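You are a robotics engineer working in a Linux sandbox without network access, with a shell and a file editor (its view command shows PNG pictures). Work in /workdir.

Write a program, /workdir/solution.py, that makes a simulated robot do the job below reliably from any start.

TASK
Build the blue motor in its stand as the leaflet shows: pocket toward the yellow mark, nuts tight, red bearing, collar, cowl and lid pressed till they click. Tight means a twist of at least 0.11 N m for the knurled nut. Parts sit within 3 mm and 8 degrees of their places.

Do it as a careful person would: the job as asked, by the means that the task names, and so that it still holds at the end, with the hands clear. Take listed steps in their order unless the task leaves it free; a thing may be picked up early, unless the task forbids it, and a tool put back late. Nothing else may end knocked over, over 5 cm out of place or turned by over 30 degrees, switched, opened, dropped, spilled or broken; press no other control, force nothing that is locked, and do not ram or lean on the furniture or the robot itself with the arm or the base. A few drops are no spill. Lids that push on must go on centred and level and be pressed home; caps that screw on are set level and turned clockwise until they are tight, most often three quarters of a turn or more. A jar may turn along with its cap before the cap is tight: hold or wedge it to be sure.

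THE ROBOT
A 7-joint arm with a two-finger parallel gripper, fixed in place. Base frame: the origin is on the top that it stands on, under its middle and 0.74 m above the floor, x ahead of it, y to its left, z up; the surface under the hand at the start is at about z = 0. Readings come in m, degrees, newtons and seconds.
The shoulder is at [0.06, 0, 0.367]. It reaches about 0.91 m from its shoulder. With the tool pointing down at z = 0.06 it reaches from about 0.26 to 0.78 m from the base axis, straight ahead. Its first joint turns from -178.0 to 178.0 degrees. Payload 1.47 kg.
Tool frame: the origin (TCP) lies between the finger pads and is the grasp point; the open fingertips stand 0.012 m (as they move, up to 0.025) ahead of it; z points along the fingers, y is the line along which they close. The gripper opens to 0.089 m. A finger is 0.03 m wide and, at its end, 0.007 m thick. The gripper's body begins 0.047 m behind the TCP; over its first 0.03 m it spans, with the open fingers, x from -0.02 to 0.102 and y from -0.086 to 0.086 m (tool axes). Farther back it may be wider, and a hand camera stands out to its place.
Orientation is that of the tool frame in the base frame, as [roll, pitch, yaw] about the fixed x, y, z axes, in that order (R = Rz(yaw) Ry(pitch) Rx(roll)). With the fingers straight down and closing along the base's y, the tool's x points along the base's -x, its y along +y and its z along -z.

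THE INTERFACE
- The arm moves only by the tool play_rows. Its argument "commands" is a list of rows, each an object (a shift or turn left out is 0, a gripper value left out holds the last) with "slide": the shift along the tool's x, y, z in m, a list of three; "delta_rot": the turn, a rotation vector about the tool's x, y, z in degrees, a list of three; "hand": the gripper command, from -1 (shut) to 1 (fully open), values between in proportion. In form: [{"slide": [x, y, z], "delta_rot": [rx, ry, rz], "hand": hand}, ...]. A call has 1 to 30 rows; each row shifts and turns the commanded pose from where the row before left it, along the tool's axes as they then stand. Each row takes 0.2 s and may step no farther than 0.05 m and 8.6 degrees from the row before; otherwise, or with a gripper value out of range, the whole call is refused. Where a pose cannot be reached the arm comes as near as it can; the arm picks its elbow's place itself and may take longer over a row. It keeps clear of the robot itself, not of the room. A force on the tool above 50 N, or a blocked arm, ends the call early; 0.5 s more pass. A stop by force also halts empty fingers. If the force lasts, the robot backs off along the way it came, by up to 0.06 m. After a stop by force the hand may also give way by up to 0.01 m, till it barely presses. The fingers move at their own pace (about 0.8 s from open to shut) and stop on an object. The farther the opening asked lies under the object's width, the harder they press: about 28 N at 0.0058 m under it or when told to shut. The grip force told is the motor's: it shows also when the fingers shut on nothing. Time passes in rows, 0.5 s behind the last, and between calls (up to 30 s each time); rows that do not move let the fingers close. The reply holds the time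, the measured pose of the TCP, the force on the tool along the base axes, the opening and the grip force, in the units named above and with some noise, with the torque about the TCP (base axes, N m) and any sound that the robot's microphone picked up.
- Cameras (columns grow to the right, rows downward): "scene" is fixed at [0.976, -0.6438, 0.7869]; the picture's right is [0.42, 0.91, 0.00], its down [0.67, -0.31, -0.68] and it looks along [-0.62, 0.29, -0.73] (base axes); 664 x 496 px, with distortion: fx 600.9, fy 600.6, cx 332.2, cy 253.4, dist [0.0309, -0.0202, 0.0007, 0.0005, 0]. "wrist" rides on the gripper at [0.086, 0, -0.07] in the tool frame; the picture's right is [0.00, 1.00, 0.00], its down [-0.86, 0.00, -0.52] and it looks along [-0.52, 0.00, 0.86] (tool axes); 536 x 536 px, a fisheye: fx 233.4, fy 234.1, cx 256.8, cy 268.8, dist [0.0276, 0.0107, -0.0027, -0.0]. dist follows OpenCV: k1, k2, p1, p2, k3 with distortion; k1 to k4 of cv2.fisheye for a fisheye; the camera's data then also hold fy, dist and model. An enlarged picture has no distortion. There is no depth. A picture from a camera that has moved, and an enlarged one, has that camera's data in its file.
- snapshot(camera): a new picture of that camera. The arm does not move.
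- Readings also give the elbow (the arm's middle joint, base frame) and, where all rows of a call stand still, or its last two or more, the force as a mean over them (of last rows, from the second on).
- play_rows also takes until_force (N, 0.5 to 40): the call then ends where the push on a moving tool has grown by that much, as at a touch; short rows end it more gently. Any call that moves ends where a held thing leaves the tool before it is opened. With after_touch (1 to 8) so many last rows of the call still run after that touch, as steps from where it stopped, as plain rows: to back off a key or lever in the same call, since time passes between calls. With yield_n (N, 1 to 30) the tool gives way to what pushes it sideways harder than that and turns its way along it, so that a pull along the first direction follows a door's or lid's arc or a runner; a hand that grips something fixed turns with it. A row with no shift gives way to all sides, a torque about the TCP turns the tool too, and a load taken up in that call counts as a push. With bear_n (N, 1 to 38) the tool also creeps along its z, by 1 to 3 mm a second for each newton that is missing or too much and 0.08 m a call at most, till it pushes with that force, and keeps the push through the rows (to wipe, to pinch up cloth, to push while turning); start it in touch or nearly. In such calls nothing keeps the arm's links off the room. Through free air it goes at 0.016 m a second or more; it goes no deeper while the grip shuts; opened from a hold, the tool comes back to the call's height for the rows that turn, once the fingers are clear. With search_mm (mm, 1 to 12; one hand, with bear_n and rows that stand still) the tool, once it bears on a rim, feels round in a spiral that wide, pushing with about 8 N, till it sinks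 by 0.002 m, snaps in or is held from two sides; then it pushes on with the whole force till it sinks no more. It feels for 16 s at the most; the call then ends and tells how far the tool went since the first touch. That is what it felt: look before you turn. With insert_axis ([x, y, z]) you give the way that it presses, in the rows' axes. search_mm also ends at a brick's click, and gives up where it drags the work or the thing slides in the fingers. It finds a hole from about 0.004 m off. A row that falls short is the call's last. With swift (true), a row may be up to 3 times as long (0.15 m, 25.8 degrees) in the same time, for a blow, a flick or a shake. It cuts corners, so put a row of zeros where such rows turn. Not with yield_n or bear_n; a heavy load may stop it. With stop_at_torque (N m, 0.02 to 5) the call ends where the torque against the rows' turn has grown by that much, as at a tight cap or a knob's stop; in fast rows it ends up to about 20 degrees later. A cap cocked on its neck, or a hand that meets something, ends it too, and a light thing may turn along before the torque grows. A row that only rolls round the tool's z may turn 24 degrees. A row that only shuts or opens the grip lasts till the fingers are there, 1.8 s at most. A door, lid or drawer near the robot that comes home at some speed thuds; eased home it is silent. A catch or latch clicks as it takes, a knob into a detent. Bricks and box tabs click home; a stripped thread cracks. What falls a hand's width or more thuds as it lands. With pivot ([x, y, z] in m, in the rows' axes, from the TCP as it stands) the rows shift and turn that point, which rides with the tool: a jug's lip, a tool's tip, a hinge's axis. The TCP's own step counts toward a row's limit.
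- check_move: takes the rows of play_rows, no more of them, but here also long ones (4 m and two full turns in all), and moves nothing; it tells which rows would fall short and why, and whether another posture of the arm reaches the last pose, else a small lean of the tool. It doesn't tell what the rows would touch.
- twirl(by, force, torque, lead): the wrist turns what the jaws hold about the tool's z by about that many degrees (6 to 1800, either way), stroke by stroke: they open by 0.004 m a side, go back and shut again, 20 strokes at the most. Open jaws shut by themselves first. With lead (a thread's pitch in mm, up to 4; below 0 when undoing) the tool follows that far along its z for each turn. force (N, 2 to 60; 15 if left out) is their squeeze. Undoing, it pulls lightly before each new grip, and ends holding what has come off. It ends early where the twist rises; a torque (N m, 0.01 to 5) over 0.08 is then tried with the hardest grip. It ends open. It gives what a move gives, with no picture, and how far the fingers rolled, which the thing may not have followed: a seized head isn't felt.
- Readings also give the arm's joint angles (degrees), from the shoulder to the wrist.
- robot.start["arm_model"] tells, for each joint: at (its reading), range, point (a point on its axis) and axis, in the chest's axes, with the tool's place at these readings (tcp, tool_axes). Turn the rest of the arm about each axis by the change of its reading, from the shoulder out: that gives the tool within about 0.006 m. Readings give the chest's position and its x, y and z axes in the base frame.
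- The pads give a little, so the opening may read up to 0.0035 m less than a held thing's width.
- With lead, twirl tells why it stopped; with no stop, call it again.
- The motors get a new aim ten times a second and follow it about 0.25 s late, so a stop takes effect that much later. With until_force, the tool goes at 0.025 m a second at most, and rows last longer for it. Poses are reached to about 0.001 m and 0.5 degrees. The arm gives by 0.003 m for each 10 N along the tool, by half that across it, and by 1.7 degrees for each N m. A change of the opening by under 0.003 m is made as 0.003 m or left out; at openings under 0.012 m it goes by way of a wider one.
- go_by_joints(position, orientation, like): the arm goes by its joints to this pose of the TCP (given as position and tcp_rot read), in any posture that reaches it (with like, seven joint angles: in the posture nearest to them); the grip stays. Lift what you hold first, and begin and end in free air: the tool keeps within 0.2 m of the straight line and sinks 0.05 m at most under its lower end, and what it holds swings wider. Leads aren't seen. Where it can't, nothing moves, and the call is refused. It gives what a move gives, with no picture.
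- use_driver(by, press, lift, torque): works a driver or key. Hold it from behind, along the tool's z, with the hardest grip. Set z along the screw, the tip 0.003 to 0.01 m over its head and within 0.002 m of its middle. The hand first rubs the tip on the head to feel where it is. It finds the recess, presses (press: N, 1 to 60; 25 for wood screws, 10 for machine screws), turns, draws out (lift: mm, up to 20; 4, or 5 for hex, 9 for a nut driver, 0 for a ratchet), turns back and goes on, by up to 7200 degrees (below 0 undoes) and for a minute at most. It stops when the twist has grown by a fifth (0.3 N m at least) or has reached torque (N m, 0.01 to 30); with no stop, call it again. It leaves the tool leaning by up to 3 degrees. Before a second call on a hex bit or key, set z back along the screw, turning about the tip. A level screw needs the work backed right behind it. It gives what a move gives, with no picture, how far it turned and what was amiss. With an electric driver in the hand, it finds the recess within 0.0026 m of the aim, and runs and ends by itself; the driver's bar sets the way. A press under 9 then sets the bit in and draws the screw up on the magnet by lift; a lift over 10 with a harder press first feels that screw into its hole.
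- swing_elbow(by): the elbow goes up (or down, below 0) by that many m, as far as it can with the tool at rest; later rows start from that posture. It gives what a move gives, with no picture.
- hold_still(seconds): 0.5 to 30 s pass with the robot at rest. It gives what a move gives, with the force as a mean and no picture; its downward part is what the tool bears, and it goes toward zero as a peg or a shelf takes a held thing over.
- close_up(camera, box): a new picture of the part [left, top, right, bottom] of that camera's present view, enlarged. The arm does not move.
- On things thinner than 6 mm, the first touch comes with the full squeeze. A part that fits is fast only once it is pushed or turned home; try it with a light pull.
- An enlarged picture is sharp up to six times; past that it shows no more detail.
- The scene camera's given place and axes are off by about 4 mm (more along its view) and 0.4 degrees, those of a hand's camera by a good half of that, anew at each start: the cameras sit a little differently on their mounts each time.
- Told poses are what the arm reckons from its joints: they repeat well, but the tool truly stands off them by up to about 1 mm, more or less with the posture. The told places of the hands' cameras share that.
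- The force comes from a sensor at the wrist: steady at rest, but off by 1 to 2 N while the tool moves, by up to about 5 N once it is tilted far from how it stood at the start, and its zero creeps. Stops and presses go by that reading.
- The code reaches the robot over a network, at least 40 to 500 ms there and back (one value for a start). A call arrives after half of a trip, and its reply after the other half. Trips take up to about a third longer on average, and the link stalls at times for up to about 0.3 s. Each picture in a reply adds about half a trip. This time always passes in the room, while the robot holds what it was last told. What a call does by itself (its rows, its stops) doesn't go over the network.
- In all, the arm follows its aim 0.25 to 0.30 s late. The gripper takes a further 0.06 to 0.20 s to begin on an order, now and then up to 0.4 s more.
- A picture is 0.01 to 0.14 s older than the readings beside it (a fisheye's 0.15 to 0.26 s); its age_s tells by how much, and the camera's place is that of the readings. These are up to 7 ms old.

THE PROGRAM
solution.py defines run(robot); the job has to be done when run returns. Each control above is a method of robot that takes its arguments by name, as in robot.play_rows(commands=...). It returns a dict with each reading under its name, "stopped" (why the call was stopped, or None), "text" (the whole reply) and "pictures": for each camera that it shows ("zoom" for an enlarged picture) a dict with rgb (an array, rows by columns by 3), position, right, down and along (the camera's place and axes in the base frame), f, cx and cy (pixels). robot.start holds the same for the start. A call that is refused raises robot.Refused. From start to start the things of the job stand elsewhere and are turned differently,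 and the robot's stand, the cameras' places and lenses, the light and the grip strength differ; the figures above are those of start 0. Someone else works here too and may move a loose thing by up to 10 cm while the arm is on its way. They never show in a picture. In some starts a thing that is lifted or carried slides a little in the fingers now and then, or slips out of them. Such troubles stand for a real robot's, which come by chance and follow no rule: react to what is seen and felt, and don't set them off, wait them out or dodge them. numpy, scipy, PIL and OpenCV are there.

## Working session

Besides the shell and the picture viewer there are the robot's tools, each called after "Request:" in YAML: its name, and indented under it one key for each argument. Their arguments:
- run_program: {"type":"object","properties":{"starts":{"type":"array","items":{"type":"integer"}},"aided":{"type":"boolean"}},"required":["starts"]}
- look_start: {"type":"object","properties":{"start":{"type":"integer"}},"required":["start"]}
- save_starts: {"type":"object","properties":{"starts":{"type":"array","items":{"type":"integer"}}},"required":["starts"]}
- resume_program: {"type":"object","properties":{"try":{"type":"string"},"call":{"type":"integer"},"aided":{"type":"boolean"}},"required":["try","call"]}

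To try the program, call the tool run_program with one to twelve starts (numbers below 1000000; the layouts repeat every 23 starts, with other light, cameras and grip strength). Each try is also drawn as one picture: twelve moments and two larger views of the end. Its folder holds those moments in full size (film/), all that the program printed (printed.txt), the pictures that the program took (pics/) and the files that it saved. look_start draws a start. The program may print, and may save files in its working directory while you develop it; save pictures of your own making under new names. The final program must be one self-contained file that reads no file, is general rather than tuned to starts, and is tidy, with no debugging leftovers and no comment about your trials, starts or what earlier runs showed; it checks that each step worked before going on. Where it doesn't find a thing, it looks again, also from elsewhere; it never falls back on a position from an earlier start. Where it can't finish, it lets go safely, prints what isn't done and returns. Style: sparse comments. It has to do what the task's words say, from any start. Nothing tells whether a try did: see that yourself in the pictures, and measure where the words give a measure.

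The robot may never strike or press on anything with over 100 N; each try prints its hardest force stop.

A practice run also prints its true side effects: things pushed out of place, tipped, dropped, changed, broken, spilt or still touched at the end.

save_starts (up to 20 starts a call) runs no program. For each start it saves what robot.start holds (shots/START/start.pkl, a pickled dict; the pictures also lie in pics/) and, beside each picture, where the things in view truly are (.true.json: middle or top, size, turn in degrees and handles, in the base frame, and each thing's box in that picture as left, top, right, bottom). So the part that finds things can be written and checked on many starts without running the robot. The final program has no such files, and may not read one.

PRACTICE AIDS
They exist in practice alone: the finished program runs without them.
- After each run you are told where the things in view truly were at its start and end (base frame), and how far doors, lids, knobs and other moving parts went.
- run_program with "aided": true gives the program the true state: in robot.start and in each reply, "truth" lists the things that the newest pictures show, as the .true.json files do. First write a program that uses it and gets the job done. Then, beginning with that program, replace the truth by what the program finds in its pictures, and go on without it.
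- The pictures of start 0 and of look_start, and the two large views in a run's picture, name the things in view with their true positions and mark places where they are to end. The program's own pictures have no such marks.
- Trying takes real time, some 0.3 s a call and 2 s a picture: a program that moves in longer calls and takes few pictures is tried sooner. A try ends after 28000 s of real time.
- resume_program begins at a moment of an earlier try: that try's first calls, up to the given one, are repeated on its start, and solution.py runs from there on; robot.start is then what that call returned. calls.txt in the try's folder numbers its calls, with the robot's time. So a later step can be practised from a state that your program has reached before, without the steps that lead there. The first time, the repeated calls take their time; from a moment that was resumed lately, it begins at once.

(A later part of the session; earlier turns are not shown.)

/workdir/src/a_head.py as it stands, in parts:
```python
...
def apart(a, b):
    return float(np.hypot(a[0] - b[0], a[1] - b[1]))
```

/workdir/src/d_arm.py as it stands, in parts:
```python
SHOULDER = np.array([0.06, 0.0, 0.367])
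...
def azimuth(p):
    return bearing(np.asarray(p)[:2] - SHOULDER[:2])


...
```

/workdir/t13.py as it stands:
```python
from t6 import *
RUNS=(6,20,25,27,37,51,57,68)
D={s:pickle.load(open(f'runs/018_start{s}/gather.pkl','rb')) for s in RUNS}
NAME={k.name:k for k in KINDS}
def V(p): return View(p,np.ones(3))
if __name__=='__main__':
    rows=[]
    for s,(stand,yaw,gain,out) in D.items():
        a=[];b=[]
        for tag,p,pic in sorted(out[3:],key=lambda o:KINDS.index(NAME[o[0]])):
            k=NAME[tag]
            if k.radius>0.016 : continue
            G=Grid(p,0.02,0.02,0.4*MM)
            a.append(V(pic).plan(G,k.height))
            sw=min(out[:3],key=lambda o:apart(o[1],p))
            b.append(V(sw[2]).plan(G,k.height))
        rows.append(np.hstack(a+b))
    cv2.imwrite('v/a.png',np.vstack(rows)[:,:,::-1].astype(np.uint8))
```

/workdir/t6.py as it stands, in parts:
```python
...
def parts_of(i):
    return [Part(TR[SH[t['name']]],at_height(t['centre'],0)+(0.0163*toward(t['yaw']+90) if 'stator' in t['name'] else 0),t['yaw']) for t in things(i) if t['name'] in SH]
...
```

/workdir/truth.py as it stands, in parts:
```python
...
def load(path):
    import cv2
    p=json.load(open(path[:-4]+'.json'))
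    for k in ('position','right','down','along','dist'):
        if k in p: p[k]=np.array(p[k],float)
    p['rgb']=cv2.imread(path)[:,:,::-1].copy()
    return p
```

View /workdir/start0/pics/000_scene.png

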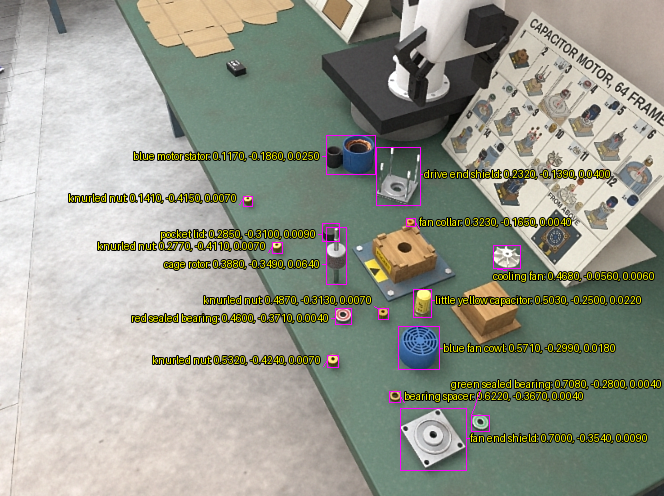

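```bash
cd /workdir && ls runs | tail -30 && ls runs/019_start1 && cut -c1-220 runs/019_start1/log.txt | head -150
```

```text
008_start14
009_start0
011_start0
011_start42
011_start6
012_start16
013_start16
014_start16
015_start16
016_start16
017_start16
018_start20
018_start25
018_start27
018_start37
018_start51
018_start57
018_start6
018_start68
019_start0
019_start1
019_start2
019_start3
019_start4
019_start5
019_start6
019_start7
020_start0
021_start4
022_start0
calls.txt
film
film.png
log.txt
pics
printed.txt
solution.py
[33] sweep [-260.    0.    0.]
[42] sweep [20.  0.  0.]
[51] sweep [300.   0.   0.]
[51] survey [441.1 265.5   0. ] 44.9 drive:0.75 red b:0.99 stato:0.78 rotor:0.96 space:0.67 green:0.88 fan e:0.92 knurl:1.00 knurl:0.97 knurl:0.93 knurl:0.90 fan:0.74 colla:0.99 cowl:0.94 capac:0.67 lid:0.80 rotor:1.00
[64] lift knurled nut True [-89.4 -28.9   0. ] tilt 0 roll 10 w 16.0 [ 5.5  0.  25.5] 
[67]    * play_rows {'until_force': 3} stopped in row 12: the force on the tool changed by as much as was asked; the commanded pose now lies on the row's line, as far along as the tool got
[69] set_down [-119.4  -14.2    0. ]
[81] lift fan True [242.8 -36.1   0. ] tilt 10 roll 0 w 44.8 [-5.7 -0.  26.1] 
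[86] set_down [  75.8 -180.6    0. ]
[98] lift collar True [-15.2 -81.7   0. ] tilt 0 roll -69 w 14.8 [-8.7  0.  26.7] 
[101]    * play_rows {'until_force': 3} stopped in row 13: the force on the tool changed by as much as was asked; the commanded pose now lies on the row's line, as far along as the tool got
[103] set_down [ -44.2 -119.6    0. ]
[115] lift cowl True [ 290.  -143.9    0. ] tilt 20 roll 0 w 56.8 [-15.    0.   43.7] 
[120] set_down [ 13.6 165.5   0. ]
[135] lift drive end shield True [-92.4 182.    0. ] plain roll -40 w 79.6 [-0.7 -0.  73.2] 
[139]   in hand [ -0.2   0.6 155.2] w 79.6 place [ 0.  0. 40.] TRUE [  0.3   0.5 194. ] z[0.155, 0.234] tilt0 yaw-135.0
[147]   bear 8 yield_n foot [ 0.4 -0.2 40. ] w 79.6 [-0.7, -1.4, 4.38]
[157]   locate drive end shield [ 0.4  0.4 40.4] yaw 0.0 q 0.99 TRUE [ 1.  -0.2 80. ] z[0.04, 0.119] tilt0 yaw-135.0
[157] DONE drive end shield t 246
[171] lift red bearing True [-108.8 -154.8    0. ] plain roll 0 w 25.6 [ 0.3 -0.  29. ] 
[175]   in hand [ -0.5   0.4 154.9] w 25.6 place [ 0.4  0.4 44. ] TRUE [  0.3   0.5 159. ] z[0.155, 0.163] tilt0 yaw142.0
[180]   bear 5 yield_n foot [ 0.5 -0.4 49.4] w 25.6 [0.03, -1.91, 3.32]
[193]   bear 4 yield_n tips [ 0.5  0.9 53.4] w 0.0 [-0.56, -0.79, 2.76]
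[194]   bear 15 yield_n tips [ 0.5  0.9 53.2] w 0.0 [-2.55, -1.78, 14.16]
[195]    * play_rows {'bear_n': 20, 'yield_n': 3} mean force: [-2.13, -1.61, 19.02] | heard: snap
[195]   bear 20 yield_n tips [ 0.1  0.8 52.2] w 0.0 [-2.13, -1.61, 19.02]
[204]   locate red bearing [-0.9  0.7 44. ] yaw -44.9 q 1.00 TRUE [-0.4 -0.2 48. ] z[0.044, 0.052] tilt0 yaw139.0
[204] DONE red bearing t 317
[216] lift stator True [-215.6 -153.5    0. ] plain roll 19 w 62.0 [ 0.8 -0.  54.3] 
[220]   in hand [ -1.1   0.6 155.3] w 62.0 place [-0.9  0.7 49. ] TRUE [ -0.4 -14.4 180. ] z[0.155, 0.205] tilt0 yaw45.0
[222]   bear 8 yield_n foot [ 0.1 -0.6 49.6] w 62.0 [1.12, -1.76, 1.61]
[232]   locate stator [-0.7  1.3 49.4] yaw 1.1 q 0.55 TRUE [  0.3 -16.5  74. ] z[0.049, 0.099] tilt0 yaw46.0
[232] DONE stator t 366
[244] lift rotor True [ 89.6 -41.9   0. ] plain roll 0 w 7.6 [ -0.3  -0.  112.1] 
[248]   in hand [ -0.    1.1 155.7] w 7.6 place [-0.7  1.3 10. ] TRUE [  1.    1.2 220. ] z[0.155, 0.284] tilt0 yaw-123.0
[254]   bear 8 yield_n foot [-0.   0.2 10.1] w 7.6 [0.8, -1.16, 1.43]
[264]   locate rotor [-0.6  1.  11.3] yaw -58.1 q 0.69 TRUE [-0.4 -0.2 74. ] z[0.01, 0.138] tilt0 yaw-123.0
[264] DONE rotor t 418
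[268] measure MISS spacer [154.6 192.8   0. ] TRUE [154.2 191.6   4. ] z[0.0, 0.007] tilt0 yaw18.0
[275] sweep [154.6 192.8   0. ]
[287] lift spacer True [154.3 192.5   0. ] plain roll 0 w 14.8 [-0.3 -0.  29.1] 
[291]   in hand [ -0.6   0.8 155.6] w 14.8 place [-0.6  1.  90. ] TRUE [ -0.4   1.2 159. ] z[0.156, 0.163] tilt0 yaw7.0
[294]   bear 5 yield_n foot [ 1.  -0.1 89.9] w 14.8 [0.56, -0.32, 0.87]
[304]   locate spacer [-0.2  1.4 90. ] yaw -55.6 q 0.48 TRUE [ 0.3  0.5 94. ] z[0.09, 0.097] tilt0 yaw8.0
[304] DONE spacer t 474
[316] lift green bearing True [  90.6 -112.9    0. ] plain roll 0 w 22.0 [-0.2  0.  26. ] 
[320]   in hand [  0.4   1.4 155. ] w 22.0 place [-0.2  1.4 97. ] TRUE [  1.    1.2 159. ] z[0.155, 0.162] tilt0 yaw131.0
[322]   bear 5 yield_n foot [ 0.7  0.5 96.9] w 22.0 [0.31, -0.3, 0.91]
[332]   locate green bearing [-0.4  1.5 97.9] yaw -51.5 q 0.67 TRUE [  0.3   0.5 101. ] z[0.097, 0.104] tilt0 yaw131.0
[332] DONE green bearing t 517
[344] lift fan end shield True [ 179.4 -148.4    0. ] plain roll 39 w 64.0 [-0.5 -0.  24.9] 
[348]   in hand [  0.3   1.1 154.6] w 64.0 place [-0.4  1.5 96. ] TRUE [  1.    1.2 163. ] z[0.154, 0.172] tilt0 yaw135.0
[353]   bear 8 yield_n foot [ 0.2  0.2 96.1] w 64.0 [0.81, -1.55, 3.31]
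[363]   locate fan end shield [-0.5  1.3 97. ] yaw 0.0 q 0.76 TRUE [  0.3   0.5 105. ] z[0.096, 0.113] tilt0 yaw135.0
[363] DONE fan end shield t 564
[375] lift knurled nut True [-119.5  -13.     0. ] plain roll -20 w 16.0 [ 0.9  0.  33.2] 
[379]   in hand [ 25.7  28.7 154.7] w 16.0 place [ 25.9  27.8 111.7] TRUE [ 27.1  28.8 162. ] z[0.155, 0.169] tilt1 yaw-108.0
[386]   bear 4 yield_n foot [ 25.9  26.5 116.9] w 16.0 [-0.48, -2.25, 3.04]
[387]    * play_rows {'bear_n': 8, 'search_mm': 3} mean force: [-0.1, -2.66, 5.7] | the tool went since the first touch: [-0.0003, -0.0014, -0.0055] | stopped in row 5: it sank and bears again, or is held from two sides;
[387]   bear 8 search_mm foot [ 25.4  26.  111.1] w 16.0 [-0.1, -2.66, 5.7]
[388]   bear 4 yield_n foot [ 25.4  25.9 111.1] w 16.0 [-0.62, -1.54, 4.1]
[389]    * twirl {'by': 1800, 'lead': 0.8, 'torque': 0.15, 'force': 15} mean force: [0.47, 0.34, -0.11] | fingers rolled: 1100.0 | strokes: 7
[390]    * twirl {'by': 1800, 'lead': 0.8, 'torque': 0.15, 'force': 15} mean force: [0.32, 0.12, 0.2] | fingers rolled: 1080.0 | strokes: 7
[391]    * twirl {'by': 1800, 'lead': 0.8, 'torque': 0.15, 'force': 15} mean force: [0.52, 0.01, 0.23] | fingers rolled: 11.0 | strokes: 2 | stopped: the twist at the wrist rose to the torque asked for
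[392]    * twirl {'by': 1800, 'lead': 0.8, 'torque': 0.15, 'force': 15} mean force: [0.41, -0.01, 0.23] | fingers rolled: 1.0 | strokes: 2 | stopped: the twist at the wrist rose to the torque asked for
[401]   bear 4 yield_n tips [ 25.9  27.9 121.1] w 0.0 [-0.66, -0.71, 2.74]
[402] DONE knurled nut t 781
[414] lift knurled nut True [-110.2  -78.     0. ] plain roll 0 w 16.0 [-0.5  0.  33.2] 
[418]   in hand [-26.5 -25.7 155.9] w 16.0 place [-27.  -25.2 111.7] TRUE [-25.8 -25.7 163. ] z[0.156, 0.17] tilt0 yaw140.0
[424]   bear 4 yield_n foot [-27.1 -26.4 114.2] w 16.0 [0.8, -1.59, 2.08]
[425]    * twirl {'by': 1800, 'lead': 0.8, 'torque': 0.15, 'force': 15} mean force: [0.01, -0.48, -0.32] | fingers rolled: 1110.0 | strokes: 7
[426]    * twirl {'by': 1800, 'lead': 0.8, 'torque': 0.15, 'force': 15} mean force: [-0.17, -0.09, -0.48] | fingers rolled: 1080.0 | strokes: 7
[427]    * twirl {'by': 1800, 'lead': 0.8, 'torque': 0.15, 'force': 15} mean force: [-0.42, -0.25, -0.17] | fingers rolled: 140.0 | strokes: 3 | stopped: it turns too hard, or the strokes slip, at about 0.13 N m
[428]    * twirl {'by': 1800, 'lead': 0.8, 'torque': 0.15, 'force': 15} mean force: [-0.34, -0.32, -0.51] | fingers rolled: 1.0 | strokes: 2 | stopped: the twist at the wrist rose to the torque asked for
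[437]   bear 4 yield_n tips [-26.9 -25.1 121.3] w 0.0 [-1.32, -0.81, 2.66]
[438] DONE knurled nut t 1000
[443] measure MISS knurled nut [ 163.9 -180.9    0. ] TRUE [186.3 -32.5   7. ] z[0.0, 0.014] tilt0 yaw-155.0
[447] measure MISS knurled nut [ 212.8 -164.2    0. ] TRUE [186.3 -32.5   7. ] z[0.0, 0.014] tilt0 yaw-155.0
[454] sweep [ 212.8 -164.2    0. ]
[466] lift knurled nut True [185.9 -31.9   0. ] plain roll 0 w 15.6 [-0.1  0.  34. ] 
[470]   in hand [-26.4  27.9 155.5] w 15.6 place [-27.1  27.8 111.7] TRUE [-25.9  28.  163. ] z[0.156, 0.17] tilt0 yaw-146.0
[472]   bear 4 yield_n foot [-27.2  26.  111.8] w 15.6 [0.0, -2.22, 2.1]
[473]    * twirl {'by': 1800, 'lead': 0.8, 'torque': 0.15, 'force': 15} mean force: [-0.05, 0.11, -1.06] | fingers rolled: 1100.0 | strokes: 7
[474]    * twirl {'by': 1800, 'lead': 0.8, 'torque': 0.15, 'force': 15} mean force: [-0.18, -0.31, -0.23] | fingers rolled: 1041.0 | strokes: 8 | stopped: the twist at the wrist rose to the torque asked for
[475]    * twirl {'by': 1800, 'lead': 0.8, 'torque': 0.15, 'force': 15} mean force: [-0.45, -0.17, -0.49] | fingers rolled: 1.0 | strokes: 2 | stopped: the twist at the wrist rose to the torque asked for
[487]   bear 4 yield_n tips [-26.8  27.5 121.2] w 0.0 [-1.32, -1.13, 2.77]
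[488] DONE knurled nut t 1217
[495] sweep [-260.  100.    0.]
[502] sweep [ 20. 100.   0.]
[509] sweep [300. 100.   0.]
[517] sweep [-260. -120.    0.]
[524] sweep [  20. -120.    0.]
[539] lift knurled nut True [  -4.  -161.1    0. ] plain roll 0 w 16.0 [ 0.4  0.  32.7] 
[543]   in hand [ 25.8 -25.7 155.3] w 16.0 place [ 26.  -25.2 111.7] TRUE [ 26.5 -25.7 162. ] z[0.155, 0.169] tilt0 yaw138.0
[548]   bear 4 yield_n foot [ 25.7 -26.4 117.3] w 16.0 [-0.62, -1.81, 2.84]
[549]    * play_rows {'bear_n': 8, 'search_mm': 3} mean force: [0.96, -1.64, 6.95] | the tool went since the first touch: [0.0005, -0.0019, -0.0005] | stopped in row 5: it sank and bears again, or is held from two sides;
[549]   bear 8 search_mm foot [ 25.4 -28.4 111.2] w 16.0 [0.96, -1.64, 6.95]
[550]   bear 4 yield_n foot [ 25.5 -28.3 111.1] w 16.0 [-3.09, 1.08, 4.06]
[551]    * twirl {'by': 1800, 'lead': 0.8, 'torque': 0.15, 'force': 15} mean force: [-0.15, -0.02, -0.7] | fingers rolled: 1110.0 | strokes: 7
[552]    * twirl {'by': 1800, 'lead': 0.8, 'torque': 0.15, 'force': 15} mean force: [0.0, -0.34, -0.7] | fingers rolled: 1080.0 | strokes: 7
[553]    * twirl {'by': 1800, 'lead': 0.8, 'torque': 0.15, 'force': 15} mean force: [0.24, -0.33, -0.5] | fingers rolled: 28.0 | strokes: 2 | stopped: the twist at the wrist rose to the torque asked for
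[554]    * twirl {'by': 1800, 'lead': 0.8, 'torque': 0.15, 'force': 15} mean force: [0.29, -0.07, -0.43] | fingers rolled: 1.0 | strokes: 2 | stopped: the twist at the wrist rose to the torque asked for
[564]   bear 4 yield_n tips [ 26.3 -25.  121.1] w 0.0 [-1.29, -1.15, 2.77]
[565] DONE knurled nut t 1481
[580] lift fan True [  75.9 -179.8    0. ] plain roll 0 w 44.8 [ 0.7 -0.  24.2] 
[584]   in hand [ -0.5   1.6 154.8] w 44.8 place [ -0.5   1.3 114.7] TRUE [  0.3   1.9 161. ] z[0.155, 0.167] tilt0 yaw37.0
[589]   bear 5 yield_n foot [  0.7   0.4 115.2] w 44.8 [0.53, -0.46, 1.9]
[599]   locate fan [  0.3   0.3 114.6] yaw -51.6 q 0.72 TRUE [  1.   -0.2 121. ] z[0.115, 0.127] tilt1 yaw37.0
[599] DONE fan t 1529
[613] lift collar True [ -45.2 -119.4    0. ] plain roll -30 w 14.8 [-1.  -0.  26.9] 
[617]   in hand [ -0.4   0.  155.1] w 14.8 place [  0.3   0.3 127. ] TRUE [  1.7   0.5 159. ] z[0.155, 0.163] tilt0 yaw54.0
[622]   bear 5 yield_n foot [  1.4  -0.3 128.2] w 14.8 [-0.53, -0.96, 3.13]
[632]   bear 4 yield_n tips [  1.7   0.  136.7] w 8.0 [-0.24, -0.27, 2.46]
[633]   bear 15 yield_n tips [  2.8   0.2 136.4] w 8.0 [-2.89, -1.55, 14.08]
[634]   bear 20 yield_n tips [  2.8   0.2 136.2] w 8.0 [-3.23, -2.03, 19.31]
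[635]    * play_rows {'bear_n': 25, 'yield_n': 3} mean force: [-3.2, -2.35, 24.27] | heard: snap
[635]   bear 25 yield_n tips [  2.   -0.  135.2] w 8.4 [-3.2, -2.35, 24.27]
[636] DONE collar t 1590
[648] lift cowl True [ 13.9 166.9   0. ] plain roll 0 w 56.8 [ 0.4 -0.  41.8] 
[652]   in hand [  1.2   0.8 155.3] w 56.8 place [  0.3   0.3 107. ] TRUE [  1.    1.2 173. ] z[0.155, 0.191] tilt0 yaw113.0
[657]   bear 5 yield_n foot [  2.6  -0.  117.4] w 56.8 [0.6, 0.69, 2.17]
[658]    * play_rows {'bear_n': 8, 'search_mm': 3} mean force: [0.77, -0.91, 5.02] | the tool went since the first touch: [-0.002, -0.0011, -0.0091] | stopped in row 5: it sank and bears again, or is held from two sides;
[658]   bear 8 search_mm foot [  1.   -0.8 108.1] w 56.8 [0.77, -0.91, 5.02]
[659]   bear 5 yield_n foot [  1.2  -0.9 108. ] w 56.8 [-2.4, -2.0, 4.43]
[663]    * play_rows {} stopped in row 2: the held thing left the tool; the commanded pose is now the measured one
```

```bash
cd /workdir && for s in 0 2 3 4 5 6 7; do echo == $s; grep -v "bear\|sweep\|twirl" runs/019_start$s/log.txt | cut -c1-170 | tail -14; cat runs/019_start$s/printed.txt | tail -3; done
```

```text
== 0
[52] survey [ 398.6 -224.9    0. ] -0.0 drive:0.66 red b:0.89 stato:0.71 rotor:0.81 space:0.90 green:0.93 fan e:0.91 knurl:0.99 knurl:0.99 knurl:0.97 knurl:0.97 fan:0.82 
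[64] lift stator True [-275.6   54.1    0. ] tilt -15 roll 0 w 61.9 [14.9  0.  55.5] 
[69] set_down [-239.7  -59.6    0. ]
[81] lift fan end shield True [ 299.9 -128.9    0. ] tilt 10 roll 30 w 64.1 [-6.1  0.  25.8] 
[86] set_down [285.1  90.3   0. ]
[101] lift collar True [-77.2  60.4   0. ] tilt 0 roll 31 w 14.8 [12.  -0.  25.7] 
[104]    * play_rows {'until_force': 3} stopped in row 13: the force on the tool changed by as much as was asked; the commanded pose now lies on the row's line, as far al
[106] set_down [-45.1 120.2   0. ]
[120] lift drive end shield True [-168.4   86.     0. ] plain roll 34 w 79.5 [-0.6 -0.  73.2] 
[121]    * play_rows {} heard: thud | stopped in row 11: the held thing left the tool; the commanded pose is now the measured one
Not finished: the arm was stopped: stopped in row 11: the held thing left the tool; the commanded pose is now the measured one
built 0 calls 121 real 123 cpu 18
== 2
[219]   in hand [ -0.3   0.1 155.3] w 61.9 place [-0.7 -0.2 49. ] TRUE [ -0.4 -16.2 180. ] z[0.154, 0.206] tilt1 yaw1.0
[234]   locate stator [ 0.4  1.4 48.6] yaw -0.0 q 0.54 TRUE [  0.6 -17.2  74. ] z[0.049, 0.099] tilt0 yaw1.0
[234] DONE stator t 400
[248] lift rotor True [  -9.5 -176.9    0. ] plain roll 0 w 7.6 [ -0.9  -0.  113. ] 
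[252]   in hand [  0.5   0.7 154. ] w 7.6 place [ 0.4  1.4 10. ] TRUE [  0.6   0.8 218. ] z[0.154, 0.282] tilt1 yaw142.0
[264]   locate rotor [ 0.5  1.1 11.9] yaw -19.5 q 0.82 TRUE [ 0.6 -0.2 74. ] z[0.01, 0.138] tilt0 yaw142.0
[264] DONE rotor t 454
[307] measure MISS spacer [  1.2 -74.6   0. ] TRUE [  1.5 -76.2   4. ] z[0.0, 0.007] tilt0 yaw-159.0
[318] measure MISS spacer [  1.4 -74.7   0. ] TRUE [  1.5 -76.2   4. ] z[0.0, 0.007] tilt0 yaw-159.0
[329] measure MISS spacer [  1.2 -74.6   0. ] TRUE [  1.5 -76.2   4. ] z[0.0, 0.007] tilt0 yaw-159.0
[340] measure MISS spacer [  1.7 -74.5   0. ] TRUE [  1.5 -76.2   4. ] z[0.0, 0.007] tilt0 yaw-159.0
[351] measure MISS spacer [  1.5 -74.5   0. ] TRUE [  1.5 -76.2   4. ] z[0.0, 0.007] tilt0 yaw-159.0
[362] measure MISS spacer [  1.4 -74.2   0. ] TRUE [  1.5 -76.2   4. ] z[0.0, 0.007] tilt0 yaw-159.0
[373] measure MISS spacer [  1.5 -74.5   0. ] TRUE [  1.5 -76.2   4. ] z[0.0, 0.007] tilt0 yaw-159.0
Not finished: the spacer could not be picked up
built 4 calls 373 real 312 cpu 53
== 3
[103] lift knurled nut True [414.7  -1.2   0. ] tilt 30 roll 0 w 15.9 [-14.5  -0.   26.6] 
[109] set_down [238.9   0.2   0. ]
[121] lift drive end shield True [-158.8  -76.5    0. ] plain roll -23 w 79.7 [-0.  -0.  72.8] 
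[125]   in hand [  0.4  -0.2 155. ] w 79.7 place [ 0.  0. 40.] TRUE [  0.2   0.6 195. ] z[0.155, 0.234] tilt0 yaw-46.0
[137]   locate drive end shield [-0.5 -0.4 39.6] yaw -0.5 q 1.00 TRUE [ 0.9 -0.2 80. ] z[0.04, 0.119] tilt0 yaw-45.0
[137] DONE drive end shield t 182
[153]   in hand [ -0.9  -0.2 155.1] w 25.7 place [-0.5 -0.4 44. ] TRUE [ -0.5  -0.2 159. ] z[0.155, 0.163] tilt1 yaw150.0
[189] lift stator True [-285.2  -91.1    0. ] plain roll -62 w 62.1 [-0.2  0.  54.7] 
[194]   in hand [ -1.   -1.1 154.3] w 62.1 place [-0.7 -0.5 49. ] TRUE [ -1.3 -19.2 180. ] z[0.154, 0.205] tilt0 yaw-45.0
[208]   locate stator [-0.9 -0.5 48.3] yaw 0.2 q 0.60 TRUE [  0.2 -16.4  74. ] z[0.049, 0.099] tilt0 yaw-44.0
[208] DONE stator t 290
[221] lift rotor True [120.9 181.6   0. ] plain roll 0 w 7.6 [  0.4  -0.  113.1] 
[225]   in hand [ -1.1  -1.  154.5] w 7.6 place [-0.9 -0.5 10. ] TRUE [  0.2  -0.9 218. ] z[0.154, 0.282] tilt0 yaw-159.0
[238]   locate rotor [-0.7 -0.8  9.7] yaw 15.5 q 0.14 TRUE [ 0.2 -0.9 74. ] z[0.01, 0.138] tilt0 yaw-159.0
Not finished: the rotor does not sit in its place
built 3 calls 238 real 188 cpu 22
== 4
[150] DONE drive end shield t 200
[199]   in hand [  1.3  -0.2 155.4] w 25.7 place [ 0.6 -0.5 44. ] TRUE [  0.1  -0.5 159. ] z[0.155, 0.164] tilt0 yaw123.0
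[242] lift stator True [-197.3   86.5    0. ] plain roll -7 w 62.1 [-0.   0.  54.6] 
[246]   in hand [ -0.5  -0.3 154.8] w 62.1 place [-0.6 -0.5 49. ] TRUE [ -4. -16. 180.] z[0.155, 0.205] tilt0 yaw36.0
[258]   locate stator [ 0.7 -0.7 49. ] yaw -9.2 q 0.76 TRUE [ -3.3 -16.8  74. ] z[0.049, 0.099] tilt0 yaw36.0
[258] DONE stator t 344
[262] measure MISS rotor [ 165.8 -119.9    0. ] TRUE [ 165.5 -119.2   64. ] z[0.0, 0.128] tilt0 yaw-86.0
[281] lift rotor True [ 166.4 -119.9    0. ] plain roll 0 w 7.7 [ -0.5  -0.  112.8] 
[285]   in hand [  1.7   0.4 154.8] w 7.7 place [ 0.7 -0.7 10. ] TRUE [  0.8   0.2 219. ] z[0.155, 0.283] tilt0 yaw-77.0
[300]   locate rotor [ 0.5 -1.1 11.2] yaw -40.3 q 0.89 TRUE [-0.6  0.2 74. ] z[0.01, 0.138] tilt0 yaw-77.0
[300] DONE rotor t 401
[315] lift spacer True [151.1 150.    0. ] plain roll 0 w 14.8 [ 1.  0. 29.] 
[319]   in hand [  1.5  -1.3 154.2] w 14.8 place [ 0.5 -1.1 90. ] TRUE [  0.8  -1.2 158. ] z[0.154, 0.161] tilt1 yaw81.0
[335]   locate spacer [-0.5 -7.5 99.7] yaw -44.7 q 0.28 TRUE [ 0.1 -0.5 94. ] z[0.09, 0.097] tilt0 yaw80.0
Not finished: the spacer does not sit in its place
built 4 calls 335 real 239 cpu 32
== 5
[125] lift cowl True [388.9 -19.2   0. ] tilt 38 roll 0 w 56.8 [-21.2   0.   40.9] 
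[130] set_down [ -0.1 134.3   0. ]
[142] lift drive end shield True [ -80.7 -113.3    0. ] plain roll -35 w 79.5 [-0.5  0.  72.5] 
[146]   in hand [  0.5  -0.8 155. ] w 79.5 place [ 0.  0. 40.] TRUE [  0.4  -0.4 195. ] z[0.155, 0.234] tilt0 yaw0.0
[163]   locate drive end shield [ 0.7  0.2 38.7] yaw 0.0 q 1.00 TRUE [-0.6 -0.4 80. ] z[0.04, 0.119] tilt0 yaw0.0
[163] DONE drive end shield t 254
[180]   in hand [  1.5  -0.2 154.8] w 26.0 place [ 0.7  0.2 44. ] TRUE [ -0.6  -0.4 159. ] z[0.155, 0.163] tilt0 yaw87.0
[218] lift stator True [-232.5  -90.4    0. ] plain roll 59 w 62.0 [-0.6 -0.  54.5] 
[222]   in hand [ -0.8   1.  155.6] w 62.0 place [-0.7  0.9 49. ] TRUE [ -0.6 -14.4 181. ] z[0.156, 0.206] tilt0 yaw0.0
[234]   locate stator [ 0.5  1.3 49.5] yaw 0.3 q 0.60 TRUE [ -0.6 -16.4  74. ] z[0.049, 0.099] tilt0 yaw0.0
[234] DONE stator t 373
[246] lift rotor True [-110.7   73.     0. ] plain roll 0 w 7.5 [  0.   -0.  113.1] 
[250]   in hand [  0.4   1.6 155.4] w 7.5 place [ 0.5  1.3 10. ] TRUE [ -0.6   1.6 219. ] z[0.155, 0.283] tilt0 yaw22.0
[267]   locate rotor [-0.5 -0.6 11.3] yaw -4.6 q 0.11 TRUE [-1.6 -1.4 74. ] z[0.01, 0.138] tilt0 yaw24.0
Not finished: the rotor does not sit in its place
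built 3 calls 267 real 216 cpu 24
== 6
    return self.follow(poses[1:], **options)
           ~~~~~~~~~~~^^^^^^^^^^^^^^^^^^^^^^
  File "solution.py", line 315, in follow
    if self.note(self.robot.play_rows(commands=rows, **options))["stopped"]:
                 ~~~~~~~~~~~~~~~~~~~~^^^^^^^^^^^^^^^^^^^^^^^^^^
  File "solution.py", line 1209, in g
    s.n+=1; s.last=r=f(**a)
                     ~^^^^^
           ~~~~~~~~~~~~^^
Refused: row 1 steps farther than a row can; nothing moved
Refused: row 1 steps farther than a row can; nothing moved

built 0 calls 69 real 69 cpu 13
== 7
[203]    * play_rows {'until_force': 3} stopped in row 12: the force on the tool changed by as much as was asked; the commanded pose now lies on the row's line, as far al
[205] set_down [ -15.5 -119.4    0. ]
[209] measure MISS knurled nut [362.6  83.1   0. ] TRUE [ 112.3 -134.2    7. ] z[0.0, 0.014] tilt0 yaw-129.0
[222] lift collar True [ 267.9 -195.1    0. ] tilt 10 roll 0 w 14.7 [-6.3  0.  27.9] 
[227] set_down [149.5 -74.4   0. ]
[241] lift drive end shield True [-84.2 103.2   0. ] plain roll -41 w 79.6 [-1.1 -0.  73.7] 
[245]   in hand [ -0.    0.  155.2] w 79.6 place [ 0.  0. 40.] TRUE [  1.1  -0.3 195. ] z[0.155, 0.235] tilt0 yaw180.0
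[257]   locate drive end shield [ 0.6 -0.4 39.2] yaw -0.1 q 0.99 TRUE [ 2.1 -0.3 80. ] z[0.04, 0.119] tilt0 yaw180.0
[257] DONE drive end shield t 385
[273]   in hand [  0.6  -0.3 154.9] w 26.0 place [ 0.6 -0.4 44. ] TRUE [  2.1  -0.3 159. ] z[0.155, 0.163] tilt0 yaw-112.0
[310] lift stator True [-209.3 -120.     0. ] plain roll 31 w 62.1 [ 0.3  0.  54.5] 
[314]   in hand [ -0.4   0.6 154.9] w 62.1 place [-0.6 -0.1 49. ] TRUE [  1.2 -16.3 180. ] z[0.155, 0.205] tilt0 yaw0.0
[329]   locate stator [ 0.6  1.2 50. ] yaw 0.7 q 0.49 TRUE [  2.2 -16.3  74. ] z[0.049, 0.099] tilt0 yaw0.0
[329] DONE stator t 508
Not finished: the rotor was not found
built 3 calls 401 real 323 cpu 61
```

```bash
cd /workdir && cat exp3.py | head -60; cat t15.py; cat t7.py; cat dev.py
```

```text
def run(robot):
    a=Arm(robot)
    def say(r): print(r['position'],r['tcp_rot'],r['stopped'],[l[:200] for l in r['text'].split('\n') if not l.startswith(('time','position','tcp_rot','ft_force','moment','grip_','joint','elbow','chest','truth'))])
    for _ in range(1): say(robot.play_rows(commands=[{'slide':[-0.04,0,0]}]*12))
    say(robot.play_rows(commands=[{'slide':[0.04,0,0]}]*1))
    say(robot.play_rows(commands=[{'slide':[0.04,0,0]}]*5))
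from t13 import *
import time
from multiprocessing import Pool
def one(s):
    stand,yaw,gain,out=D[s]; t=time.time()
    sw=[V(o[2]) for o in out[:3]]
    plan=stitched([sw[0],sw[2],sw[1]],Grid(stand,0.5,0.32,MM,yaw))
    lp,ly,ls=find_leaflet(plan,stand,yaw)
    room=Room(np.vstack([ROBOT_SOLIDS,placed_solids(STAND_SOLIDS,stand,yaw)]),lp,ly)
    P=[Part(NAME[o[0]],o[1]) for o in out[3:]]+[Part(REST,stand+turn('z',yaw)@[0.16,0.062,0],yaw)]
    res=[]
    for j,(tag,c,pic) in enumerate(out):
        v=V(pic); G=Grid(c,0.2,0.26,MM,yaw) if j<3 else Grid(c,0.1,0.1,MM,yaw)
        F=spot_parts(v,G,room); seen=set()
        for sc,p in F:
            m=[x for x in P if x.kind is p.kind and apart(x.p,p.p)<0.006]
            n=min(P,key=lambda x:apart(x.p,p.p))
            if m: seen.add(id(m[0]))
            g=(p.p-c)@turn('z',yaw)
            if not m or (abs(g[0])<0.145 if j<3 else apart(p.p,c)<0.006): res.append((s,j,p.kind.name,bool(m),sc,n.kind.name,apart(n.p,p.p)))
        for x in P:
            g=(x.p-c)@turn('z',yaw)
            if id(x) not in seen and (abs(g[0])<0.145 if j<3 else apart(x.p,c)<0.001): res.append((s,j,x.kind.name,True,0,'',0))
    return res
cv2.setNumThreads(1)
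R=sum(Pool(2).map(one,RUNS),[])
for k in LOOKS:
    for sweep in (1,0):
        T=sorted([r for r in R if r[2]==k.name and r[3] and (r[1]<3)==sweep],key=lambda r:r[4]); F=sorted([r for r in R if r[2]==k.name and not r[3] and (r[1]<3)==sweep],key=lambda r:-r[4])
        print('%-8s'%k.name[:8],'SW' if sweep else 'top','T',' '.join('%.2f(%d.%d)'%(r[4],r[0],r[1]) for r in T[:3]),'med %.2f'%np.median([r[4] for r in T] or [0]),' F',' '.join('%.2f(%d.%d %s+%.0f)'%(r[4],r[0],r[1],r[5][:5],r[6]*1000) for r in F[:3]))
from t6 import *
import time
L=pickle.load(open('layouts.pkl','rb')); L[14]=(L[14][0],0); L[20]=(L[20][0],0)
Z={DRIVE:40,RED_BEARING:43,STATOR:47,ROTOR:12,SPACER:89,GREEN_BEARING:96,SHIELD:94,FAN:115,COLLAR:127,COWL:104}
for i in range(23):
    S,yaw=L[i]; P=parts_of(i); t=time.time()
    rest=Part(REST,S+turn('z',yaw)@[0.16,0.065,0],yaw)
    def room(ps): return Room(np.vstack([ROBOT_SOLIDS,placed_solids(STAND_SOLIDS,S,yaw),rest.solids]+[p.solids for p in ps]),S+0.205*toward(yaw+90),toward(yaw+90))
    order=sorted(P,key=lambda p:KINDS.index(p.kind)); out=[]
    for k,p in enumerate(order):
        built=[Part(q.kind,at_height(S,Z[q.kind]*MM),yaw) for q in order[:k] if q.kind in Z]
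        r=room(built+order[k+1:])
        g=plan_grasp(p,r,True)
        if g is None:
            s=f'{p.kind.name[:7]} r{apart(p.p,SHOULDER):.2f}'
            for r in (room([q for q in P if q is not p]),r):
                g=plan_grasp(p,r,False)
                s+=' NONE' if g is None else f' t{g.pose.tilt} h{g.pose.roll:.0f} c{r.clearance(g.pose,g.width,g.opening)*1000:.0f}'+('hub' if g.width!=p.kind.width else '')
            out.append(s)
    print(i,'; '.join(out),'%.0fs'%(time.time()-t))
import glob,pickle,sys
for f in sorted(glob.glob('/workdir/src/[a-y]_*.py')): exec(compile(open(f).read(),f,'exec'))
from truth import *
from mont import mont
np.set_printoptions(precision=3,suppress=True,linewidth=150)
def draw(view,edges,s=1):
    im=np.clip(view.rgb,0,255).astype(np.uint8)[:,:,::-1].copy()
    if s!=1: im=cv2.resize(im,None,fx=s,fy=s,interpolation=cv2.INTER_CUBIC)
    for u,v in view.project(edges[:,:3]): cv2.circle(im,(int(((u+.5)*s-.5)*16),int(((v+.5)*s-.5)*16)),12,(255,0,255),-1,cv2.LINE_AA,4)
    return im
def grid_img(view,o,ex,ey,x0,x1,y0,y1,s,grid=5,gamma=0.8):
    xs=np.arange(x0,x1,s);ys=np.arange(y0,y1,s)
    X,Y=np.meshgrid(xs,ys)
    im=view.sample(view.project(o+(X[...,None]*np.array(ex)+Y[...,None]*np.array(ey))/1000))[:,:,::-1]
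    im=(255*np.clip(im/255.,0,1)**gamma).astype(np.uint8).copy()
    if grid:
        ov=im.copy()
        for x in range(int(np.ceil(x0/grid))*grid,int(x1),grid):
            c=int(round((x-x0)/s)); cv2.line(ov,(c,0),(c,len(ys)),(0,0,255),1)
        for y in range(int(np.ceil(y0/grid))*grid,int(y1),grid):
            c=int(round((y-y0)/s)); cv2.line(ov,(0,c),(len(xs),c),(0,0,255),1)
        im=cv2.addWeighted(im,0.75,ov,0.25,0)
        for x in range(int(np.ceil(x0/grid/2))*grid*2,int(x1),grid*2): cv2.putText(im,str(x),(int((x-x0)/s)-8,10),0,0.35,(255,255,0),1)
        for y in range(int(np.ceil(y0/grid/2))*grid*2,int(y1),grid*2): cv2.putText(im,str(-y),(0,int((y-y0)/s)+3),0,0.35,(255,255,0),1)
    return im
```

```bash
cd /workdir && for s in 2 4 6 7; do echo == $s; grep "MISS\|lift\|survey" runs/019_start$s/log.txt | cut -c1-250 | head -14; done; python3 - <<'P'
from t6 import *
L=pickle.load(open('layouts.pkl','rb')); L[14]=(L[14][0],0); L[20]=(L[20][0],0)
for i in range(23):
    S,yaw=L[i]; P=parts_of(i)
    print(i,'S r%.2f az%.0f yaw%.0f'%(apart(S,SHOULDER),azimuth(S),yaw),' '.join('%s%.2f'%(p.kind.name[:5],apart(p.p,SHOULDER)) for p in P if apart(p.p,SHOULDER)>0.74 or apart(p.p,SHOULDER)<0.22))
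P
```

```text
== 2
[51] survey [550.4 126.2   0. ] 0.1 drive:0.88 red b:1.00 stato:0.71 rotor:0.58 space:0.92 green:0.80 fan e:0.44 knurl:0.87 knurl:0.69 knurl:0.63 knurl:0.60 fan:0.68 colla:1.00 cowl:0.59 capac:0.87 lid:1.00 rotor:1.00
[63] lift drive end shield True [-279.4 -128.7    0. ] tilt -8 roll -24 w 79.6 [12.1 -0.  73.6] 
[72] measure MISS spacer [  1.4 -74.6   0. ] TRUE [  1.5 -76.2   4. ] z[0.0, 0.007] tilt0 yaw-159.0
[84] lift green bearing True [245.1 -30.7   0. ] tilt 10 roll 10 w 22.1 [-6.3 -0.  26.8] 
[97] measure MISS knurled nut [  1.8 -74.3   0. ] TRUE [ -89.5 -102.1    7. ] z[0.0, 0.014] tilt0 yaw55.0
[109] lift fan True [ 258.2 -150.4    0. ] tilt 20 roll 0 w 43.7 [-12.5   0.   25.1] 
[126] lift collar True [239.  -73.8   0. ] tilt 10 roll 0 w 14.7 [-5.2  0.  27. ] 
[143] lift drive end shield True [-194.5  -59.7    0. ] plain roll -24 w 79.6 [-1.1  0.  74.2] 
[176] lift red bearing True [ 73.7 112.4   0. ] plain roll 0 w 25.6 [-0.5  0.  28.6] 
[215] lift stator True [-106.7  137.4    0. ] plain roll -37 w 61.9 [-1.3 -0.  54.4] 
[248] lift rotor True [  -9.5 -176.9    0. ] plain roll 0 w 7.6 [ -0.9  -0.  113. ] 
[307] measure MISS spacer [  1.2 -74.6   0. ] TRUE [  1.5 -76.2   4. ] z[0.0, 0.007] tilt0 yaw-159.0
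[318] measure MISS spacer [  1.4 -74.7   0. ] TRUE [  1.5 -76.2   4. ] z[0.0, 0.007] tilt0 yaw-159.0
[329] measure MISS spacer [  1.2 -74.6   0. ] TRUE [  1.5 -76.2   4. ] z[0.0, 0.007] tilt0 yaw-159.0
== 4
[52] survey [372.6 336.2   0. ] 44.7 drive:0.94 red b:0.88 stato:0.79 rotor:0.59 space:0.98 green:0.90 fan e:0.96 knurl:0.97 knurl:0.96 knurl:0.71 knurl:0.58 fan:0.81 colla:1.00 cowl:0.58 capac:0.97 lid:0.93 rotor:0.84
[64] lift rotor True [ 390.8 -120.     0. ] tilt 45 roll 0 w 7.7 [-74.9  -0.   89.9] 
[84] lift spacer True [258.7  22.6   0. ] tilt 10 roll 0 w 14.8 [-6.8  0.  27.3] 
[93] measure MISS fan end shield [286.6 -97.7   0. ] TRUE [286.3 -96.6   9. ] z[0.0, 0.017] tilt0 yaw179.0
[108] lift collar True [331.4  11.2   0. ] tilt 30 roll 0 w 14.8 [-14.7   0.   27.7] 
[128] lift drive end shield True [ -68.6 -141.3    0. ] plain roll -3 w 79.6 [-0.4 -0.  73. ] 
[165] lift red bearing False [  62.7 -186.1    0. ] plain roll 0 w 39.3 None TRUE [  61.9 -185.4    4. ] z[0.0, 0.008] tilt0 yaw107.0
[169] measure MISS red bearing [  62.7 -186.1    0. ] TRUE [  59.1 -196.8    4. ] z[0.0, 0.008] tilt0 yaw104.0
[173] measure MISS red bearing [  60.  -197.8    0. ] TRUE [  59.1 -196.8    4. ] z[0.0, 0.008] tilt0 yaw104.0
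[195] lift red bearing True [  60.2 -197.6    0. ] plain roll 0 w 25.7 [-0.5 -0.  29.2] 
[242] lift stator True [-197.3   86.5    0. ] plain roll -7 w 62.1 [-0.   0.  54.6] 
[262] measure MISS rotor [ 165.8 -119.9    0. ] TRUE [ 165.5 -119.2   64. ] z[0.0, 0.128] tilt0 yaw-86.0
[281] lift rotor True [ 166.4 -119.9    0. ] plain roll 0 w 7.7 [ -0.5  -0.  112.8] 
[315] lift spacer True [151.1 150.    0. ] plain roll 0 w 14.8 [ 1.  0. 29.] 
== 6
[49] survey [370.6 195.7   0. ] 44.9 drive:0.84 red b:0.93 stato:0.54 rotor:0.25 space:0.96 green:0.91 fan e:0.97 knurl:0.84 knurl:0.81 knurl:0.69 knurl:0.63 fan:0.80 colla:0.95 cowl:0.98 capac:0.80 lid:0.94 rotor:0.81
[68] lift red bearing False [-216.4  -55.     0. ] tilt 38 roll 91 w 32.7 None TRUE [-217.1  -57.2    4. ] z[0.0, 0.008] tilt0 yaw58.0
== 7
[120] survey [ 448.9 -124.7    0. ] -0.0 drive:0.96 red b:0.91 stato:0.73 space:0.93 green:0.70 fan e:0.72 knurl:0.65 knurl:0.63 knurl:0.59 knurl:0.49 fan:0.63 colla:1.00 cowl:0.88 capac:0.82 lid:1.00 rotor:1.00
[132] lift red bearing True [-93.8 -38.1   0. ] tilt 0 roll 20 w 26.0 [ 0.4 -0.  25.1] 
[150] lift stator True [-210.7   28.4    0. ] tilt -8 roll 0 w 62.1 [10.7  0.  55.3] 
[170] lift green bearing True [401.4  -1.6   0. ] tilt 30 roll 0 w 21.6 [-14.2   0.   26.1] 
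[188] lift fan end shield False [328.   70.3   0. ] tilt 10 roll 10 w 38.9 None TRUE [329.1  70.    9. ] z[0.0, 0.017] tilt0 yaw66.0
[200] lift knurled nut True [-18.1 -74.5   0. ] tilt 0 roll -30 w 15.6 [ 0.6  0.  33.6] 
[209] measure MISS knurled nut [362.6  83.1   0. ] TRUE [ 112.3 -134.2    7. ] z[0.0, 0.014] tilt0 yaw-129.0
[222] lift collar True [ 267.9 -195.1    0. ] tilt 10 roll 0 w 14.7 [-6.3  0.  27.9] 
[241] lift drive end shield True [-84.2 103.2   0. ] plain roll -41 w 79.6 [-1.1 -0.  73.7] 
[269] lift red bearing True [-135.2  -44.6    0. ] plain roll 0 w 26.0 [-0.3  0.  29.1] 
[310] lift stator True [-209.3 -120.     0. ] plain roll 31 w 62.1 [ 0.3  0.  54.5] 
0 S r0.40 az-34 yaw0 stato0.18
1 S r0.47 az35 yaw45 cowl0.78
2 S r0.50 az14 yaw0 drive0.21 green0.74 fan e0.83 fan0.75
3 S r0.42 az-77 yaw-45 stato0.20 knurl0.80
4 S r0.45 az47 yaw45 rotor0.85 fan e0.75 colla0.79
5 S r0.43 az-29 yaw0 fan e0.76 cowl0.82
6 S r0.36 az32 yaw45 stato0.13 rotor0.20 fan0.77 red b0.20 knurl0.19
7 S r0.40 az-18 yaw0 stato0.20 green0.80 knurl0.22
8 S r0.51 az40 yaw45 stato0.22 cowl0.79
9 S r0.46 az-16 yaw0 fan e0.76 fan0.77
10 S r0.41 az-47 yaw-45 fan e0.80 fan0.78
11 S r0.48 az3 yaw0 drive0.21 cowl0.84
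12 S r0.53 az63 yaw45 rotor0.78 fan0.76 cowl0.75
13 S r0.43 az-24 yaw0 stato0.20 red b0.16 knurl0.77 cowl0.75
14 S r0.40 az-19 yaw0 stato0.20 capac0.13 cowl0.81
15 S r0.45 az-30 yaw0 cowl0.81
16 S r0.41 az-18 yaw0 drive0.21
17 S r0.41 az54 yaw45 fan0.82
18 S r0.44 az67 yaw45 fan e0.78
19 S r0.56 az37 yaw45 rotor0.82 cowl0.84
20 S r0.44 az-4 yaw0 stato0.14 rotor0.78 green0.82 fan0.78
21 S r0.46 az-54 yaw-45 cowl0.77
22 S r0.46 az47 yaw45 fan0.75 red b0.17 cowl0.79
```

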